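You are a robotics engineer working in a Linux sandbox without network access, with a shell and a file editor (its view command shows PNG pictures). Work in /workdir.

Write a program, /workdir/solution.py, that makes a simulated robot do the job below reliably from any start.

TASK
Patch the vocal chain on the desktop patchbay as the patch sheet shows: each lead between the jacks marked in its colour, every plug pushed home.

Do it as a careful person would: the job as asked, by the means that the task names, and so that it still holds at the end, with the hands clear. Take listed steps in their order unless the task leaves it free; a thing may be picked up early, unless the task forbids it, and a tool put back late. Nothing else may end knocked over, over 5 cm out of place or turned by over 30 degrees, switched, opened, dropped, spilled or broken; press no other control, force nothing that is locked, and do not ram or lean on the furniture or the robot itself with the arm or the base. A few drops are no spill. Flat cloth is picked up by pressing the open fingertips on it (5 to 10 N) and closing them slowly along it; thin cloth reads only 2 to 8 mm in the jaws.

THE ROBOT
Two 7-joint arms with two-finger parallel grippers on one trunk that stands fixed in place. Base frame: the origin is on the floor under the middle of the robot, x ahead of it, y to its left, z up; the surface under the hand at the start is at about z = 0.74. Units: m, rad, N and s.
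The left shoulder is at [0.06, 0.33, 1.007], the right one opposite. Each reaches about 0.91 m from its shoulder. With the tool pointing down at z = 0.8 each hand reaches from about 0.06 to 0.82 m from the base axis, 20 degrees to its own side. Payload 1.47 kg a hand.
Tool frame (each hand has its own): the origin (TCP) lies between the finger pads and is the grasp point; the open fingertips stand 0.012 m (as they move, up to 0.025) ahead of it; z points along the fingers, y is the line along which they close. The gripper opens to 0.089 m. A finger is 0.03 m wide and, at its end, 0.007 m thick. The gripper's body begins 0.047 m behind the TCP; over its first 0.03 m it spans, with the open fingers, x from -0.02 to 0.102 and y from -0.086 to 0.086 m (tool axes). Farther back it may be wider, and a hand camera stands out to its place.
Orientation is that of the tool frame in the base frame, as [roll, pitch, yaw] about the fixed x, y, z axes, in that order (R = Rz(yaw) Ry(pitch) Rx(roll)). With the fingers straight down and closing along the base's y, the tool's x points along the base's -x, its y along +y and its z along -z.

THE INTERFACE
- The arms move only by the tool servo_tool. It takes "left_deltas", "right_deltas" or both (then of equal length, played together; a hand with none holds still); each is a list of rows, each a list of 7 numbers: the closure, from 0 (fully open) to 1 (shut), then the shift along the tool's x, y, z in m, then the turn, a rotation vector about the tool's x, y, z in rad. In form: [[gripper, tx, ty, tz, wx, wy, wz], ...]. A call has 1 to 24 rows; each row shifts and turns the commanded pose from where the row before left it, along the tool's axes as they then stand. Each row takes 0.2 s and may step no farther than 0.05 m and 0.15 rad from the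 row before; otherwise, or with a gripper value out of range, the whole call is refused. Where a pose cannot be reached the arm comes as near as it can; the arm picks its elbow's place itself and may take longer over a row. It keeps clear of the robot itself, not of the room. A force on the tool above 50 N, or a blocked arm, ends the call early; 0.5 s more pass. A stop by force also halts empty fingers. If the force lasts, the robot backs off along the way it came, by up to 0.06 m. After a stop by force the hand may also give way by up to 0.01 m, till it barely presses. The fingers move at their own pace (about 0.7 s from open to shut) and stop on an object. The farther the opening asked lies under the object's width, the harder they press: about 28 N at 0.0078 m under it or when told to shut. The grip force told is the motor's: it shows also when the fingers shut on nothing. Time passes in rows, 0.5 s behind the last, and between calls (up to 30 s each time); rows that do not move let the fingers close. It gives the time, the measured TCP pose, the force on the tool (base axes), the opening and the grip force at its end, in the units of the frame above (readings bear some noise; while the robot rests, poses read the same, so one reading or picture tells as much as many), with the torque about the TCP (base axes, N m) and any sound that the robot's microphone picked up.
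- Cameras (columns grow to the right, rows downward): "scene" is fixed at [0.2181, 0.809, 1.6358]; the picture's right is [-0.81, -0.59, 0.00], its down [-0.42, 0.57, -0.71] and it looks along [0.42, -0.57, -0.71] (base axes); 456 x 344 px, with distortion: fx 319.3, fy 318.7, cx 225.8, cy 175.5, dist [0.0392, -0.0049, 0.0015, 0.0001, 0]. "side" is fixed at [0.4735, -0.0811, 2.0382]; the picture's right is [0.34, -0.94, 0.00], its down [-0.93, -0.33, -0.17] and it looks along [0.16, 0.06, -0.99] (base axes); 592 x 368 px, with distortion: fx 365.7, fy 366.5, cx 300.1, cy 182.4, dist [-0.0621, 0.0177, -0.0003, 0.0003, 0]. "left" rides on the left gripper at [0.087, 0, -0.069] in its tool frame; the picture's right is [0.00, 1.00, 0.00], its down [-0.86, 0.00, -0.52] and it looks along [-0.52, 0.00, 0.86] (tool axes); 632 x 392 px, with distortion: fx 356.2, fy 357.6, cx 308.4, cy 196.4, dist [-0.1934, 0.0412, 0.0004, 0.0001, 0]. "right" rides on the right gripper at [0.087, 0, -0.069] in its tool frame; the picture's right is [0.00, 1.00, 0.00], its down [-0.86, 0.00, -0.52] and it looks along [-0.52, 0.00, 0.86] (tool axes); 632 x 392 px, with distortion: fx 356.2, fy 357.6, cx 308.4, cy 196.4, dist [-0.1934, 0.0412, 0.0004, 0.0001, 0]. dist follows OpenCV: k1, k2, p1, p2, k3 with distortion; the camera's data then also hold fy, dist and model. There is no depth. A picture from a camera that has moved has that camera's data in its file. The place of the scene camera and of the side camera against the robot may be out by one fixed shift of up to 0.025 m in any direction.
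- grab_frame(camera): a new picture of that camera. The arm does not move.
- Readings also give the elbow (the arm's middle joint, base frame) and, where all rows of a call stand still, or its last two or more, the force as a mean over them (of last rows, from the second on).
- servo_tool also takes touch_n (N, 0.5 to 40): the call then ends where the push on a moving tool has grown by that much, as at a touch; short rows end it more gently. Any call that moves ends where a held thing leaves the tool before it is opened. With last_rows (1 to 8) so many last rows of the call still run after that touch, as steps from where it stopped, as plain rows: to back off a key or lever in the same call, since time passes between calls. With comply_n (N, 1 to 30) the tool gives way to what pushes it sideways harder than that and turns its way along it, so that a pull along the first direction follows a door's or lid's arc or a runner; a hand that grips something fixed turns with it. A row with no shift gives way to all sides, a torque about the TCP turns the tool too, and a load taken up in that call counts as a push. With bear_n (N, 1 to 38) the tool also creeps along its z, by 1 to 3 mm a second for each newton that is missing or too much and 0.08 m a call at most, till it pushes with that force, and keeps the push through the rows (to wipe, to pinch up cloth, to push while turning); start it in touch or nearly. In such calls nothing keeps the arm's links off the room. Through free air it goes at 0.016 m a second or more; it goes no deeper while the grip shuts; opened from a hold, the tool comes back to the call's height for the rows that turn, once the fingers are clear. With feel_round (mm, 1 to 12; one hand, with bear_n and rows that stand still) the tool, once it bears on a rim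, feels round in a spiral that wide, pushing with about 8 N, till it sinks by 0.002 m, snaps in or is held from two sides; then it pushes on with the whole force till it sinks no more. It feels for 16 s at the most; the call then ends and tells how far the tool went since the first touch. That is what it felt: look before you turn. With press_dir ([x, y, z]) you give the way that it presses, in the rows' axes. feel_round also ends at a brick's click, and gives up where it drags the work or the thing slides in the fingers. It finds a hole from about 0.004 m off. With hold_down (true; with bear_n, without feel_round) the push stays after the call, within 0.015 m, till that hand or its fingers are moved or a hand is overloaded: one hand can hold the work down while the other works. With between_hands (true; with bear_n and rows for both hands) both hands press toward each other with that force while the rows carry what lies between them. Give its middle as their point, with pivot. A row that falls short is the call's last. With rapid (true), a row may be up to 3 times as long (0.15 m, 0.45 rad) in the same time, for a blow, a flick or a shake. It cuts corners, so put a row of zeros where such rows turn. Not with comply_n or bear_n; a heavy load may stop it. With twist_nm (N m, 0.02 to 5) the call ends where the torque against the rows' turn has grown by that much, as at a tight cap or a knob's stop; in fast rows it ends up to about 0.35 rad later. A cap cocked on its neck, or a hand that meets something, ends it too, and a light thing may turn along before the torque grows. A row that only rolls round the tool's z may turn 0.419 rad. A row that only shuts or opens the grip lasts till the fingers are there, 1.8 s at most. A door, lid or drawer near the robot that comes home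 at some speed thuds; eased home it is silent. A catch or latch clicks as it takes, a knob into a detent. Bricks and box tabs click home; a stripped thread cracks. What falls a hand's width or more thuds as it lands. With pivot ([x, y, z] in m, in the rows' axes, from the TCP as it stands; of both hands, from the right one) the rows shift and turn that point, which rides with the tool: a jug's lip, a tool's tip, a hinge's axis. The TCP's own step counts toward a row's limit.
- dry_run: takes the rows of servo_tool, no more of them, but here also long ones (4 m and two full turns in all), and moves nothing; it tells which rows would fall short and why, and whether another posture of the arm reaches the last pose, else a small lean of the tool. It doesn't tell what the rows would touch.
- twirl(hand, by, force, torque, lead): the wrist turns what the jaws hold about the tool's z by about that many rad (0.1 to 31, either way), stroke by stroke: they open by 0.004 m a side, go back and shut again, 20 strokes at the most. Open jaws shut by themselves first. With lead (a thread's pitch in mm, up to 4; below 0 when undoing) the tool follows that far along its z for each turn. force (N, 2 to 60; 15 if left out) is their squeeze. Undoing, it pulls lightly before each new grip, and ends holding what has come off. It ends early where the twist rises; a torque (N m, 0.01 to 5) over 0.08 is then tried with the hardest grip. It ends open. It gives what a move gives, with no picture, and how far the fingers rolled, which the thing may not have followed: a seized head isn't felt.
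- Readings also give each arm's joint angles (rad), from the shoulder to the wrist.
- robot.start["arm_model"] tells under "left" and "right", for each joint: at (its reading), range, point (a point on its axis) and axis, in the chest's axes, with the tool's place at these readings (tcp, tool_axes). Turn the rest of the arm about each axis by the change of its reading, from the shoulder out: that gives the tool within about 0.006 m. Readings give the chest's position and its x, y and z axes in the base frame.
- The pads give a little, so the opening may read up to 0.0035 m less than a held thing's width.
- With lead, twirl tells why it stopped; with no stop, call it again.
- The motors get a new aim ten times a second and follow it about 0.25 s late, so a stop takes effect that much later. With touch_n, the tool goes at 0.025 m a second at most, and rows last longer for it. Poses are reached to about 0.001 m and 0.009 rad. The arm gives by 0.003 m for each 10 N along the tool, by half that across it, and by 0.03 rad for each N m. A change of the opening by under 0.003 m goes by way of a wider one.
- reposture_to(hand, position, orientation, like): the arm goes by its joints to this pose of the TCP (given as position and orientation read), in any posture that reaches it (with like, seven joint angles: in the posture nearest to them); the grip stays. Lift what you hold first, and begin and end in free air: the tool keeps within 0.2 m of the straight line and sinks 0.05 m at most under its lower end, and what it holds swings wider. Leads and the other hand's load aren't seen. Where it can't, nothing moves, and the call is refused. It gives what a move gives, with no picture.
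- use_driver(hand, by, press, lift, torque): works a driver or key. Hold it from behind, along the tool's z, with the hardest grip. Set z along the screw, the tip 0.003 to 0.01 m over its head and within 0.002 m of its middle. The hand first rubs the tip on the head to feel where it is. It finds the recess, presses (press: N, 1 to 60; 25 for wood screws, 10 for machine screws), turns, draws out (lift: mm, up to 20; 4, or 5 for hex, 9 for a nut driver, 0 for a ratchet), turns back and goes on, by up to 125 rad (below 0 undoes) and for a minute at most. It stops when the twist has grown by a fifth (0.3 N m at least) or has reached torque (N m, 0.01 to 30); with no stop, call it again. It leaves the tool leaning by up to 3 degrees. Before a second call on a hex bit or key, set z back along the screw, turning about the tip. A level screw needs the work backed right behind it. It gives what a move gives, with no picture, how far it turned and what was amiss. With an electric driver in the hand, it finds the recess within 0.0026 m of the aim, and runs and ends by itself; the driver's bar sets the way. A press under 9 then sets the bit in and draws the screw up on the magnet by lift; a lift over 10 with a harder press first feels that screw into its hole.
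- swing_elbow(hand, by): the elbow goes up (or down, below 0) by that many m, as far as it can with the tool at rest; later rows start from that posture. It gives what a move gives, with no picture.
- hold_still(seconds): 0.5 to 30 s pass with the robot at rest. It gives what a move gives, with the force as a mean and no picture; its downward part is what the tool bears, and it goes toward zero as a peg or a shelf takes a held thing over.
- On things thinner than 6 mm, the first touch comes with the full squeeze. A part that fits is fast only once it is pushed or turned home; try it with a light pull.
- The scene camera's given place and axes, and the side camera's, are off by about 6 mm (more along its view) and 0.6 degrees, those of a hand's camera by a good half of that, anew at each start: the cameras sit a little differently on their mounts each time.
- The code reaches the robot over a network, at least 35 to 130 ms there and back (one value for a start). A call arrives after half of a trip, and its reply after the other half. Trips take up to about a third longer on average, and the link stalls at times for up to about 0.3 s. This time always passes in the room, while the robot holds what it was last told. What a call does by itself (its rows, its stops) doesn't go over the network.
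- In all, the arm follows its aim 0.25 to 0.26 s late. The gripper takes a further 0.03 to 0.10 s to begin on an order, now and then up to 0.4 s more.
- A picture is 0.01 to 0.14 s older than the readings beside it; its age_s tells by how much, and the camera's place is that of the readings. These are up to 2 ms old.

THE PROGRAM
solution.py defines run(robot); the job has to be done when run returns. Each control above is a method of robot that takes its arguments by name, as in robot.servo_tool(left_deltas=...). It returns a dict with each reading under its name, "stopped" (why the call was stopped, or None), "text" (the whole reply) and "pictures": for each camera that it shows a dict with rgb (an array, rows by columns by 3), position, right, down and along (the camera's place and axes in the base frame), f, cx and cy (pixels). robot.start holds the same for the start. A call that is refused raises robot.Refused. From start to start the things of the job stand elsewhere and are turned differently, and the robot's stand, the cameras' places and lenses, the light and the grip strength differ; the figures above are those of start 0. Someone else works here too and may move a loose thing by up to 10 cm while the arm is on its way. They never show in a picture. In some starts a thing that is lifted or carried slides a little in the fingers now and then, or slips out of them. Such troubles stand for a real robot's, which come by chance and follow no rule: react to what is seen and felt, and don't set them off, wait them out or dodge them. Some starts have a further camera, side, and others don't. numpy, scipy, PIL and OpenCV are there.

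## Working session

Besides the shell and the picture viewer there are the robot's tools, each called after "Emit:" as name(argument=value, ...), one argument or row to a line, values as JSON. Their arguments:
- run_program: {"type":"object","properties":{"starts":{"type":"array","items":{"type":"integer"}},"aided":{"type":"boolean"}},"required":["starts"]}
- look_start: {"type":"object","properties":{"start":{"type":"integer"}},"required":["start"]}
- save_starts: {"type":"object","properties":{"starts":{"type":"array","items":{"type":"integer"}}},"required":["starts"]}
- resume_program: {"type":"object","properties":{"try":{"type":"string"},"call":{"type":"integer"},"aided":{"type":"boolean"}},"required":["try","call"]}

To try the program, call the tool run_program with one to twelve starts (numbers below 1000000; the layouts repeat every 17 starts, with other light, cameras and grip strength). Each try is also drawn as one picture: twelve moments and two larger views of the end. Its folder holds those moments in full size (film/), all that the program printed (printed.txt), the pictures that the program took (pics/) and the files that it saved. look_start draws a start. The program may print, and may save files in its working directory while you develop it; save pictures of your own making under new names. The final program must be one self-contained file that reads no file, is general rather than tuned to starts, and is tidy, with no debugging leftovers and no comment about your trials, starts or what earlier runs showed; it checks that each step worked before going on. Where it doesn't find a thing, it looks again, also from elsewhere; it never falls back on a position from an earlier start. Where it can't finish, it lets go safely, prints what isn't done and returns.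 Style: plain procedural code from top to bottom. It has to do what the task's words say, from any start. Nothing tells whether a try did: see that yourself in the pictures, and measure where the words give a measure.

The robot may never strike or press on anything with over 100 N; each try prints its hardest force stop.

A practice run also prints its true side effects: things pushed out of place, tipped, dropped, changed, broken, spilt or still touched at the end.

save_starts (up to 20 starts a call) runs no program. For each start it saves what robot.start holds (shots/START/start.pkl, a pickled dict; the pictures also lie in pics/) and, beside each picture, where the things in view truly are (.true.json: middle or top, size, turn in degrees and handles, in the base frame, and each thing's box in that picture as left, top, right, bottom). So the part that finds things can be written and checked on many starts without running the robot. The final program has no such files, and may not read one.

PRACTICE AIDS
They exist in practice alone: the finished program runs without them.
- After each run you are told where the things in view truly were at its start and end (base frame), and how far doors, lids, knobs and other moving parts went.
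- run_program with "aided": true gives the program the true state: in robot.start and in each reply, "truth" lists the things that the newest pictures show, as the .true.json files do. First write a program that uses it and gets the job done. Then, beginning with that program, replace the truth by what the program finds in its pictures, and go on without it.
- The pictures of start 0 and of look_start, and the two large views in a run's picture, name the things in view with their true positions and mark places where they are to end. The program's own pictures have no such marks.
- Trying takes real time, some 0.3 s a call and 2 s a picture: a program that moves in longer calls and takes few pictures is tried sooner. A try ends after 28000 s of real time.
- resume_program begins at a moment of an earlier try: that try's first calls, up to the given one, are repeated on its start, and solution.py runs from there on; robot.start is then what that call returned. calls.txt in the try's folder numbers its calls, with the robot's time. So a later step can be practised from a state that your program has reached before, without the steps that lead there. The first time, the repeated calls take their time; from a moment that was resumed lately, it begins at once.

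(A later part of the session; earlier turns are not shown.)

```bash
cd /workdir; cat src/40_plug.py; cat dev/tail.py; cat dev/x1.py
```

```text
# ---------------------------------------------------------------- plugs in pictures

def colour_images(view, name):
    """Where a picture shows a lead's colour (0 or 1), and how strongly."""
    if name not in view:
        rgb = view['rgb'] / S['white'][view['hand']]
        colour = S['colours'][name]
        hue, saturation = hue_and_saturation(view['soft'] / S['white'][view['hand']])
        own_hue, own_saturation = hue_and_saturation(colour)
        mask = (np.abs(wrap(hue - own_hue)) < rad(22)) & (saturation > own_saturation - 0.27) & (rgb.max(2) > 12)
        strength = rgb @ unit(colour - colour.mean())
        view[name] = mask.astype(np.float32), cv2.GaussianBlur(strength.astype(np.float32), (0, 0), 0.6)
    return view[name]


def plug_likeness(view, name, centres, axes):
    """How well the colour fills barrel and cone, and spares flanks and pin, for each of many plug poses."""
    parts = [(1.0, np.linspace(-0.014, 0.014, 8), [-0.0055, -0.002, 0.002, 0.0055]),
             (0.4, [-0.019, -0.022, -0.025, -0.028], [-0.001, 0.001]),
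             (-0.5, np.linspace(-0.014, 0.014, 4), [-0.0092, 0.0092]),
             (-0.4, [-0.022, -0.026], [-0.0065, 0.0065]),
             (-0.6, [0.022, 0.026, 0.032, 0.04], [-0.003, 0.0, 0.003])]
    weight, along, across = np.array([(w / len(s) / len(t), a, b) for w, s, t in parts for a in s for b in t]).T
    sideways = np.cross(axes, centres - camera_pose(view)[0])
    sideways /= np.linalg.norm(sideways, axis=1, keepdims=True) + 1e-9
    points = centres[:, None] + along[:, None] * axes[:, None] + across[:, None] * sideways[:, None]
    return sample(colour_images(view, name)[0], project(view, points)) @ weight / 1.4


def plug_points(view, centre, axis, spots):
    """Base coordinates of spots that are given as [along the plug, sideways, toward the camera]."""
    sideways = unit(np.cross(axis, centre - camera_pose(view)[0]))
    return centre + spots @ np.array([axis, sideways, np.cross(axis, sideways)])


def body_outline(slope):
    """Spots on the outline of barrel and cone, each with its outward direction [tipward, sideways].

    The slope is the cosine between the plug's axis and the line of sight."""
    spots = [(s, k * BARREL, 0, 0, k) for s in np.linspace(-0.013, 0.013, 9) for k in (-1, 1)]
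    spots += [(s, k * r, 0, 0, k) for s, r in ((-0.021, 0.0039), (-0.024, 0.0034)) for k in (-1, 1)]
    front = (0.001, 0.0025, 0.004, 0.005) if slope > -0.1 else (0.0042, 0.0052)
    for end, offsets in ((1, front), (-1, (0.005, 0.0056))):
        for offset in offsets:
            rise = np.sqrt(0.0066 ** 2 - offset ** 2)
            spots += [(end * BARREL_HALF, k * offset, end * np.sign(slope) * rise, end, k * offset / rise * abs(slope))
                      for k in (-1, 1)]
    return np.array(spots)


def pin_outline(slope):
    spots = [(s, k * PIN, 0, 0, k) for s in (0.03, 0.035, 0.04) for k in (-1, 1)]
    for a in rad([-30, -15, 0, 15, 30]):
        spots.append((TIP - PIN + PIN * np.cos(a) * np.sqrt(1 - slope ** 2), PIN * np.sin(a), PIN * np.cos(a) * slope,
                      np.cos(a), np.sin(a)))
    return np.array(spots)


def outline_edges(view, name, centre, axis, window, pin):
    """The edges next to the outline of a plug's body or pin: spots, edge pixels, normals, and how many were sought."""
    ray = unit(centre + pin * TIP * axis - camera_pose(view)[0])
    spots = (pin_outline if pin else body_outline)(axis @ ray)
    points = plug_points(view, centre, axis, spots[:, :3])
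    steps = spots[:, 3:] @ np.array([unit(axis - ray * (axis @ ray)), unit(np.cross(axis, ray))])
    pixels = project(view, points)
    normals = project(view, points + 0.001 * steps / np.linalg.norm(steps, axis=1, keepdims=True)) - pixels
    reach = np.clip(1000 * window * np.linalg.norm(normals, axis=1).mean(), 2.5, 20)
    normals /= np.linalg.norm(normals, axis=1, keepdims=True) + 1e-9
    offsets = np.linspace(-reach, reach, 2 * int(2 * reach) + 1)
    probes = pixels[:, None] + offsets[:, None] * normals[:, None]
    mask, strength = colour_images(view, name)
    if pin:
        shades = np.log(sample(view['soft'], probes) + 8)
        change = np.gradient(shades, offsets, axis=1)
        tint = change - change.mean(2, keepdims=True)
        edge = 60 * np.sqrt(change.mean(2) ** 2 + 4 * np.sum(tint ** 2, axis=2))
        allowed = (offsets > -0.5 * reach) | (spots[:, 3:4] > 0)
    else:
        edge = -np.gradient(sample(strength, probes), offsets, axis=1)
        allowed = sample(mask, probes - 2.0 * normals[:, None]) > 0.5
    index = np.argmax(edge * allowed * np.exp(-0.5 * (offsets / reach) ** 2), axis=1)
    height = (edge * allowed)[np.arange(len(index)), index]
    good = (height > max(0.8, 0.15 * np.percentile(height, 75))) & (index > 0) & (index < len(offsets) - 1)
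    good &= in_picture(view, probes).all(1)
    shift = np.interp(peak_offset(edge, index), np.arange(len(offsets)), offsets) + (0 if pin else EDGE_BLEED)
    return spots[good, :3], (pixels + shift[:, None] * normals)[good], normals[good], len(spots)


def fit_plug(views, name, centre, axis, prior, with_pin=True):
    """Plug pose that fits the edges in the pictures and the prior, with the share of edges that agree."""
    agree = 0.0
    for stage, window in enumerate((0.004, 0.003, 0.003, 0.002, 0.0015, 0.001)):
        parts = (False, True) if with_pin and stage > 1 else (False,)
        edges = [(view, *outline_edges(view, name, centre, axis, window, pin)) for view in views for pin in parts]
        count = sum(len(edge[1]) for edge in edges)
        if count < 10:
            return centre, axis, 0.0
        across = np.linalg.svd(axis[None])[2][1:]

        def misfit(p):
            c, a = centre + p[:3], unit(axis + p[3:5] @ across)
            errors = [np.sum((project(view, plug_points(view, c, a, spots)) - pixels) * normals, axis=1) - p[5]
                      for view, spots, pixels, normals, _ in edges]
            return np.r_[np.concatenate(errors) / 0.5, p[5] / 0.15, prior(c, a)]

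        fit = least_squares(misfit, np.zeros(6), loss='soft_l1', x_scale=[0.001] * 3 + [0.03] * 2 + [1], ftol=1e-4)
        centre, axis = centre + fit.x[:3], unit(axis + fit.x[3:5] @ across)
        agree = np.sum(np.abs(fit.fun[:count]) < 2.5) / sum(edge[4] for edge in edges)
    return centre, axis, agree


def lowest_point(centre, axis):
    rim = centre[2] - BARREL_HALF * abs(axis[2]) - BARREL * np.hypot(axis[0], axis[1])
    return min(rim, centre[2] + (TIP - PIN) * axis[2] - PIN)


def resting_on(z, spread):
    """Prior for a plug that touches a level surface."""
    return lambda centre, axis: [(lowest_point(centre, axis) - z) / spread, axis[2] / 0.15]


def on_sheet(view, pixels):
    """Whether pixels show the patch sheet, whose colour swatches look like plugs."""
    position, axes = camera_pose(view)
    sheet = S['sheet']
    start, rays = (position - sheet['centre']) @ sheet['frame'], straighten(view, pixels) @ axes.T @ sheet['frame']
    hit = start - rays * (start[2] / np.minimum(rays[:, 2:], -1e-6))
    return (np.abs(hit[:, 0]) < PAPER_HALF) & (hit[:, 1] > PAPER_BOTTOM + 0.005) & (hit[:, 1] < PAPER_TOP)


def spot_plugs(view, name):
    """The loose plugs of one colour in a picture, best first, as (centre, axis, likeness)."""
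    position, axes = camera_pose(view)
    depth = cv2.distanceTransform(cv2.medianBlur(colour_images(view, name)[0].astype(np.uint8), 3), cv2.DIST_L2, 5)
    rows, cols = np.nonzero((depth >= 2.5) & (depth >= cv2.dilate(depth, np.ones((5, 5), np.uint8))))
    if not len(rows):
        return []
    pixels = np.column_stack([cols, rows])
    rays = straighten(view, pixels) @ axes.T
    rays[:, 2] = np.minimum(rays[:, 2], -1e-3)
    low, high = (position + rays * ((z + BARREL - position[2]) / rays[:, 2:]) for z in (TABLE + 0.002, S['panel']))
    over_bay = np.all(np.abs(in_bay(high)[:, :2]) < BAY_HALF + 0.005, axis=1)
    points = np.where(over_bay[:, None], high, low)
    radius = depth[rows, cols] * ((points - position) @ axes[:, 2]) / view['f'][0]
    likely = (radius > 0.0045) & (radius < 0.013) & ~on_sheet(view, pixels) & (np.linalg.norm(points - position, axis=1) < 0.8)
    yaws, pitches, shifts = (m.ravel() for m in np.meshgrid(rad(np.arange(0, 360, 6)), rad([0, 30, 55]),
                                                            np.linspace(-0.012, 0.012, 9)))
    trial_axes = np.column_stack([np.cos(yaws) * np.cos(pitches), np.sin(yaws) * np.cos(pitches), -np.sin(pitches)])
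    found, tried = [], []
    for i in sorted(np.flatnonzero(likely), key=lambda i: abs(radius[i] - BARREL))[:60]:
        if any(np.linalg.norm(points[i] - other) < 0.008 for other in tried):
            continue
        tried.append(points[i])
        lift = np.maximum(0, (TIP - PIN) * np.sin(pitches) + PIN - BARREL)
        centres = points[i] + (lift / rays[i, 2])[:, None] * rays[i] + shifts[:, None] * trial_axes
        score = plug_likeness(view, name, centres, trial_axes) - 0.08 * pitches
        best = np.argmax(score)
        if score[best] > 0.55:
            found.append((centres[best], trial_axes[best], score[best]))
    found.sort(key=lambda plug: -plug[2])
    return [plug for k, plug in enumerate(found)
            if all(np.linalg.norm(project(view, plug[0]) - project(view, other[0]))
                   > 0.013 * view['f'][0] / np.linalg.norm(plug[0] - position) for other in found[:k])]


def plug_between_fingers(view, name, expected=None, surface=None, with_pin=True):
    """Centre and axis, in tool axes, of the plug in the jaws; None if it does not show there.

    It is looked for near the expected pose, if there is one, and may be known to rest on a surface."""
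    origin, frame = view['tool']
    x, z, angle = (m.ravel() for m in np.meshgrid(np.arange(-0.03, 0.031, 0.002), np.arange(-0.006, 0.043, 0.003),
                                                  rad(np.arange(-30, 121, 10))))
    centres = origin + np.column_stack([x, 0 * x, z]) @ frame.T
    axes = np.column_stack([np.sin(angle), 0 * x, np.cos(angle)]) @ frame.T
    score = plug_likeness(view, name, centres, axes)
    if expected is not None:
        near_centre, near_axis = origin + frame @ expected[0], frame @ expected[1]
        score -= 4 * np.linalg.norm(centres - near_centre, axis=1) + 0.2 * np.linalg.norm(axes - near_axis, axis=1)
    if surface is not None:
        score -= 10 * np.abs(centres[:, 2] - BARREL - surface) + 0.2 * np.abs(axes[:, 2])

    def prior(centre, axis):
        terms = [(centre - origin) @ frame[:, 1] / 0.002, axis @ frame[:, 1] / 0.1]
        if expected is not None:
            terms += [*(centre - near_centre) / 0.002, *(axis - near_axis) / 0.05]
        if surface is not None:
            terms += resting_on(surface, 0.0003)(centre, axis)
        return terms

    best = np.argmax(score)
    centre, axis, agree = fit_plug([view], name, centres[best], axes[best], prior, with_pin)
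    if agree < 0.55 or plug_likeness(view, name, centre[None], axis[None])[0] < 0.55:
        return None
    return (centre - origin) @ frame, axis @ frame


# ---- development only
import traceback as _tb, time as _time
_log = open('log.txt', 'w')
_depth = [0]
def _fmt(x):
    if isinstance(x, np.ndarray): return '[' + ' '.join('%.4g' % round(v, 4) for v in x.ravel()[:9]) + ']'
    if isinstance(x, (float, np.floating)): return '%.4g' % x
    if isinstance(x, dict): return 'view' if 'rgb' in x else '{' + ','.join(map(str, list(x)[:6])) + '}'
    if isinstance(x, (list, tuple)): return '(' + ', '.join(_fmt(v) for v in x[:6]) + ')'
    return str(x)
def _say(*a):
    print('%6.1f #%d' % (S['reading']['t'], _count[0]), '  ' * _depth[0], *a, file=_log, flush=True)
_count = [0]
def _wrap(n):
    f = globals()[n]
    def g(*a, **k):
        _say('>', n, _fmt(a)); _depth[0] += 1; t0 = _time.process_time()
        try: r = f(*a, **k)
        except Exception as e:
            _depth[0] -= 1; _say('!', n, repr(e)); raise
        _depth[0] -= 1
        if r is not None: _say('<', n, _fmt(r), 'cpu %.1f' % (_time.process_time() - t0))
        return r
    globals()[n] = g
def _quiet(n):
    f = globals()[n]
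    def g(*a, **k):
        r = f(*a, **k); _say('=', n, _fmt([x for x in a if not isinstance(x, dict)]), '->', _fmt(r)); return r
    globals()[n] = g
_call = call
def call(control, **a):
    _count[0] += 1
    try: r = _call(control, **a)
    except Exception as e:
        _say('REFUSED', control, str(e)[:150]); raise
    h = a.get('hand') or ('left' if 'left_deltas' in a else 'right' if 'right_deltas' in a else None)
    if h:
        R = S['reading']
        _say('.', control[:5], h[0], len(a.get(h + '_deltas', [])), {k: v for k, v in a.items() if k in ('touch_n', 'bear_n')} or '', _fmt(pose(h)[0]), _fmt(np.degrees(yaw_and_tilt(h)).round()), 'F', R[h + '_ft_force'], 'w', R[h + '_grip_width'], 'q', _fmt(np.round(R[h + '_joint angles'], 1)), r or '', R['text'].split('\n')[-1][:200] if 'bear_n' in a else '')
    return r
def _grab(c):
    _count[0] += 1
    r = S['robot'].grab_frame(camera=c)
    T = ['%s %s %d/%d' % (t['name'][0], _fmt(np.array(t['centre'])), t['yaw'], t['tilt']) for t in r.get('truth', []) if ('plug' in t['name'] and t['name'].split()[0] == S.get('dev name')) or 'bay' in t['name']]
    _say('pic', c, ' | '.join(T))
    return r['pictures'][c]
def picture(hand): return as_view(hand, _grab(hand))
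for _n in 'survey find_bay find_sheet survey_bay search_plugs straddle lay_out plan_take take insert let_go patch'.split() + globals().get('_EXTRA', []):
    if _n in globals(): _wrap(_n)
for _n in 'calibrate track_bay loose_plugs plug_between_fingers seat_height cables_near'.split():
    if _n in globals(): _quiet(_n)
_patch = patch
def patch(name, *a):
    S['dev name'] = name
    return _patch(name, *a)
_run = run
def run(robot):
    try: _run(robot)
    except Exception:
        print(_tb.format_exc()[-900:])
    import pickle
    pickle.dump({k: v for k, v in S.items() if k not in ('robot', 'reading')}, open('state.pkl', 'wb'))
def restore(robot, path):
    import pickle
    S.update(pickle.load(open(path, 'rb'))); S.update(robot=robot, reading=robot.start)
    call('hold_still', seconds=0.5)
def run(robot):
    restore(robot, '/workdir/runs/009_start3/state.pkl')
    S['dev name']='purple'; S['opening']['right']=0.0
    p0,R=pose('right'); out=[]
    for k in range(1,46):
        d=pose('right')[0]
        follow('right',[(d-0.0015*UP,R)]) if k<0 else None
        rows=[[1,*map(float,R.T@(-0.001*UP)),0,0,0]]+[[1,0,0,0,0,0,0]]*2
        call('servo_tool',right_deltas=rows)
        F=S['reading']['right_ft_force']; z=pose('right')[0][2]
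        out.append('%.1f:%.1f'%(1000*(z-0.8565),F[2]))
        if k>22 and k%3==0: picture('right')
        if F[2]>24: break
    print(' '.join(out))
```

```bash
cd /workdir; cat src/20_bay.py src/30_sheet.py; cat tmp/lib.py tmp/pics.py; ls runs runs/009_start3
```

```text
# ---------------------------------------------------------------- the patchbay

def ring_map(view, grid, step):
    """How much each place of the grid looks like a light ring on a dark panel, from 0 to 1."""
    pixels = project(view, grid)
    flat = sample(cv2.GaussianBlur(view['grey'], (0, 0), 0.7), pixels)
    reach = int(0.014 / step) + 1
    x, y = np.mgrid[-reach:reach + 1, -reach:reach + 1] * step
    radius, sector = np.hypot(x, y), np.floor(np.arctan2(y, x) / (np.pi / 4) + 0.5) % 8
    contrast = []
    for k in range(8):
        inner = (sector == k) & (radius > 0.0045) & (radius < RING - 0.0005)
        outer = (sector == k) & (radius > RING + 0.001) & (radius < 0.0135)
        contrast.append(cv2.filter2D(flat, -1, (inner / inner.sum() - outer / outer.sum()).astype(np.float32)))
    score = np.clip(np.sort(contrast, axis=0)[1:5].mean(0) / 0.6, 0, 1)
    return (score * in_picture(view, pixels, 8)).astype(np.float32)


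def search_bay(view, centre, reach):
    """Rough pose of the two rows of jacks that best explains the rings in one picture."""
    step = 0.0015
    grid = plane_grid(centre, (reach + 0.13, reach + 0.13), step, S['panel'])
    rings = cv2.dilate(ring_map(view, grid, step), np.ones((3, 3), np.uint8))
    rings = cv2.GaussianBlur(rings, (0, 0), 0.8)
    border = int(0.125 / step)
    inner = np.array(rings.shape) - 2 * border
    best = (0.0, None)
    for yaw in rad(np.arange(-150, -29, 1.0)):
        shifts = np.round(on_bay(list(JACKS.values()), np.array([0, 0, 0, yaw]))[:, :2] / step).astype(int) + border
        total = sum(rings[i:i + inner[0], j:j + inner[1]] for i, j in shifts)
        i, j = np.unravel_index(np.argmax(total), total.shape)
        if total[i, j] > best[0]:
            best = (total[i, j], np.r_[grid[i + border, j + border], yaw])
    return best


def ring_centre(view, guess):
    """Middle of the ring near guess, from its outer edge; None where too little of it shows."""
    angles = np.linspace(0, 2 * np.pi, 32, endpoint=False)
    spokes = np.column_stack([np.cos(angles), np.sin(angles), 0 * angles])
    bright = np.exp(view['grey'])
    centre = np.array(guess)
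    for window in (0.004, 0.002, 0.0015):
        radii = np.linspace(RING - window, RING + window, 17)
        pixels = project(view, centre + spokes[:, None] * radii[:, None])
        profile = sample(bright, pixels, 1.0)
        fall = -np.gradient(profile, axis=1)
        found = np.interp(peak_offset(fall, fall.argmax(1)), np.arange(17), radii)
        seen = (profile[:, :6].max(1) > 1.35 * profile[:, -4:].mean(1)) & in_picture(view, pixels).all(1)
        use = seen
        for limit in (0.002, 0.001, 0.0006):
            if use.sum() < 14:
                return None
            shift = np.linalg.lstsq(spokes[use, :2], found[use] - RING, rcond=None)[0]
            use = seen & (np.abs(found - RING - spokes[:, :2] @ shift) < limit)
        centre[:2] += shift
    return centre if use.sum() >= 20 else None


def ring_pixels(view, bay):
    """The panel places and the pixels of the rings that show well."""
    centres = {jack: ring_centre(view, on_bay(place, bay)) for jack, place in JACKS.items()}
    seen = [jack for jack in JACKS if centres[jack] is not None]
    if not seen:
        return np.zeros((0, 2)), np.zeros((0, 2))
    return np.array([JACKS[jack] for jack in seen]), project(view, np.array([centres[jack] for jack in seen]))


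def fit_bay(view, guess):
    """Pose of the bay from the rings of one picture, with these rings; None if they do not fit."""
    bay = np.array(guess)
    for _ in range(2):
        places, pixels = ring_pixels(view, bay)
        if len(places) < 3:
            return None
        fit = least_squares(lambda p: (project(view, on_bay(places, np.insert(p, 2, bay[2]))) - pixels).ravel(),
                            np.delete(bay, 2), loss='soft_l1', x_scale=[0.001, 0.001, 0.01])
        bay = np.insert(fit.x, 2, bay[2])
    good = np.linalg.norm(fit.fun.reshape(-1, 2), axis=1) < 4
    return (bay, places[good], pixels[good]) if good.sum() >= 3 else None


def calibrate(sightings, bay):
    """Bay pose and camera mounts that fit all sightings of the rings; returns the misfit in pixels."""
    spread = np.tile([0.003] * 3 + [0.006] * 3, 2)

    def misfit(p):
        mounts = dict(zip(HANDS, p[4:].reshape(2, 6)))
        errors = [project(view, on_bay(places, p[:4]), mounts[view['hand']]) - pixels
                  for view, places, pixels in sightings]
        return np.r_[np.concatenate(errors).ravel() / 0.4, p[4:] / spread, (p[2] - TABLE - BAY_HEIGHT) / 0.004]

    fit = least_squares(misfit, np.r_[bay, np.zeros(12)], loss='soft_l1', x_scale=0.003)
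    return fit.x[:4], dict(zip(HANDS, fit.x[4:].reshape(2, 6))), 0.4 * np.sqrt(np.mean(fit.fun[:-13] ** 2))


# ---------------------------------------------------------------- the patch sheet

def dark_quads(view):
    """Corners, as rays in the camera's axes, of the dark four-sided fields in a picture."""
    value = cv2.GaussianBlur(view['rgb'], (0, 0), 0.8).max(2)
    for level in np.percentile(value, 98) * np.array([0.5, 0.4, 0.6, 0.3]):
        dark = cv2.morphologyEx((value < level).astype(np.uint8), cv2.MORPH_OPEN, np.ones((5, 5), np.uint8))
        for contour in cv2.findContours(dark, cv2.RETR_LIST, cv2.CHAIN_APPROX_NONE)[0]:
            if 4000 < cv2.contourArea(contour) < 90000:
                outline = straighten(view, contour[:, 0])[:, :2].astype(np.float32)
                quad = cv2.approxPolyN(cv2.convexHull(outline), 4).reshape(-1, 2)
                if len(quad) == 4 and cv2.contourArea(outline) > 0.88 * cv2.contourArea(quad):
                    yield np.column_stack([quad, np.ones(4)])


def hue_and_saturation(rgb):
    hsv = cv2.cvtColor(np.asarray(rgb, np.float32).reshape(-1, 1, 3), cv2.COLOR_RGB2HSV)
    return rad(hsv[:, 0, 0]).reshape(np.shape(rgb)[:-1]), hsv[:, 0, 1].reshape(np.shape(rgb)[:-1])


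def read_sheet(view):
    """The sheet's pose, the white of its paper and, for each colour, its marks and jacks; None if unreadable."""
    position, axes = camera_pose(view)
    corners = np.array([[-1, 1, 0], [1, 1, 0], [1, -1, 0], [-1, -1, 0]]) * np.r_[BAY_HALF, 0] * DIAGRAM_SCALE
    for quad in dark_quads(view):
        rays = np.array([unit(axes @ ray) for ray in quad])
        by_height = np.argsort(-rays[:, 2])
        order = sorted(by_height[:2], key=lambda i: -rays[i, 1]) + sorted(by_height[2:], key=lambda i: rays[i, 1])
        _, rotation, shift = cv2.solvePnP(corners, np.ascontiguousarray(quad[order, :2]), np.eye(3), None,
                                          flags=cv2.SOLVEPNP_SQPNP)
        centre, frame = position + axes @ shift.ravel(), axes @ turn(rotation.ravel())

        def colour_at(place, half):
            patch = plane_grid(place, (half, half), half / 3, 0.0) + [half / 6, half / 6, 0]
            return np.median(sample(view['rgb'], project(view, centre + patch @ frame.T)), axis=(0, 1))

        edge = BAY_HALF[0] * DIAGRAM_SCALE + 0.014
        white = np.median([colour_at((x, y), 0.004) for x in (-edge, edge) for y in (-0.05, 0, 0.05)], axis=0)
        marks = {}
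        for jack, place in JACKS.items():
            colour = colour_at(place * DIAGRAM_SCALE, 0.004) / np.maximum(white, 1)
            hue, saturation = hue_and_saturation(colour)
            if saturation > 0.35 and colour.max() > 0.3:
                name = min(HUES, key=lambda n: abs(wrap(hue - rad(HUES[n]))))
                marks.setdefault(name, {})[jack] = colour
        if marks and all(sorted(row for row, _ in jacks) == ['input', 'output'] for jacks in marks.values()):
            return {'centre': centre, 'frame': frame, 'white': white / white.mean(), 'marks': marks}
    return None
import glob,pickle,json,time,sys,os
src=''.join(open(f).read() for f in sorted(glob.glob('/workdir/src/[0-9]*.py')))
exec(compile(src,'solution','exec'))
def load(fn):
    j=json.load(open(fn[:-4]+'.json')); j['rgb']=cv2.imread(fn[:-4]+'.png')[...,::-1].copy()
    return as_view('left' if 'left' in os.path.basename(fn) else 'right',j)
STARTS=[0,5,7,9,10,13,14,16]
def survey(s):
    L=pickle.load(open(f'/workdir/runs/007_start{s}/log.pkl','rb'))
    for l in L: l['view']=as_view(l['hand'],l['cam'])
    return L
def reset():
    S.update(mount={h:np.zeros(6) for h in HANDS},panel=0.794)
def use_sheet(hand,r):
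    S.setdefault('white',{})[hand]=r['white']; S['sheet']=r
    S['colours']={n:np.mean(list(m.values()),0) for n,m in r['marks'].items()}
def draw_plug(im,v,c,a,k=1,col=(0,255,255)):
    o=camera_pose(v)[0]; sp=np.vstack([body_outline(a@unit(c-o)),pin_outline(a@unit(c+TIP*a-o))])[:,:3]
    for p in project(v,plug_points(v,c,a,sp)): cv2.circle(im,tuple(np.round(((p+0.5)*k-0.5)*8).astype(int)),8,col,-1,cv2.LINE_AA,3)
def show(v,k=1): return cv2.resize(np.ascontiguousarray((255*(v['rgb']/255)**0.75).astype(np.uint8)[...,::-1]),None,fx=k,fy=k,interpolation=cv2.INTER_CUBIC)
import sys,glob,re,os,cv2,numpy as np
def files(run):
    d=glob.glob('/workdir/runs/%s*'%run)[0] if '_' not in run else '/workdir/runs/'+run
    ns=[int(re.search(r'#(\d+)',l).group(1)) for l in open(d+'/log.txt') if re.match(r'\s*[\d.]+ #\d+\s+pic ',l)]
    fs=sorted([f for f in glob.glob(d+'/pics/*.png') if not os.path.basename(f).startswith('000')],key=lambda f:int(os.path.basename(f).split('_')[0]))
    return dict(zip(ns,fs[-len(ns):]))
if __name__=='__main__':
    nc=int(sys.argv[1]); ims=[]; run=None
    for a in sys.argv[2:]:
        if a.startswith('r'): run=a[1:]; F=files(run); continue
        n=min(F,key=lambda k:abs(k-int(a))); im=cv2.imread(F[n])
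        c=np.zeros((392,632,3),np.uint8); s=min(392/im.shape[0],632/im.shape[1]); im=cv2.resize(im,None,fx=s,fy=s); c[:im.shape[0],:im.shape[1]]=im[:392,:632]
        c=(255*(c/255.)**0.75).astype(np.uint8); cv2.putText(c,'%s #%d %s'%(run,n,os.path.basename(F[n])[:-4]),(5,18),0,0.55,(0,255,255),1); ims.append(c)
    while len(ims)%nc: ims.append(np.zeros_like(ims[0]))
    cv2.imwrite('/workdir/tmp/g.png',np.vstack([np.hstack(ims[i:i+nc]) for i in range(0,len(ims),nc)]))
runs:
002_start3
003_start3
004_start3
005_start3
006_start3
007_start0
007_start10
007_start13
007_start14
007_start16
007_start5
007_start7
007_start9
008_start3
009_start3
010_start3

runs/009_start3:
calls.txt
film
film.png
log.txt
pics
printed.txt
solution.py
state.pkl
```

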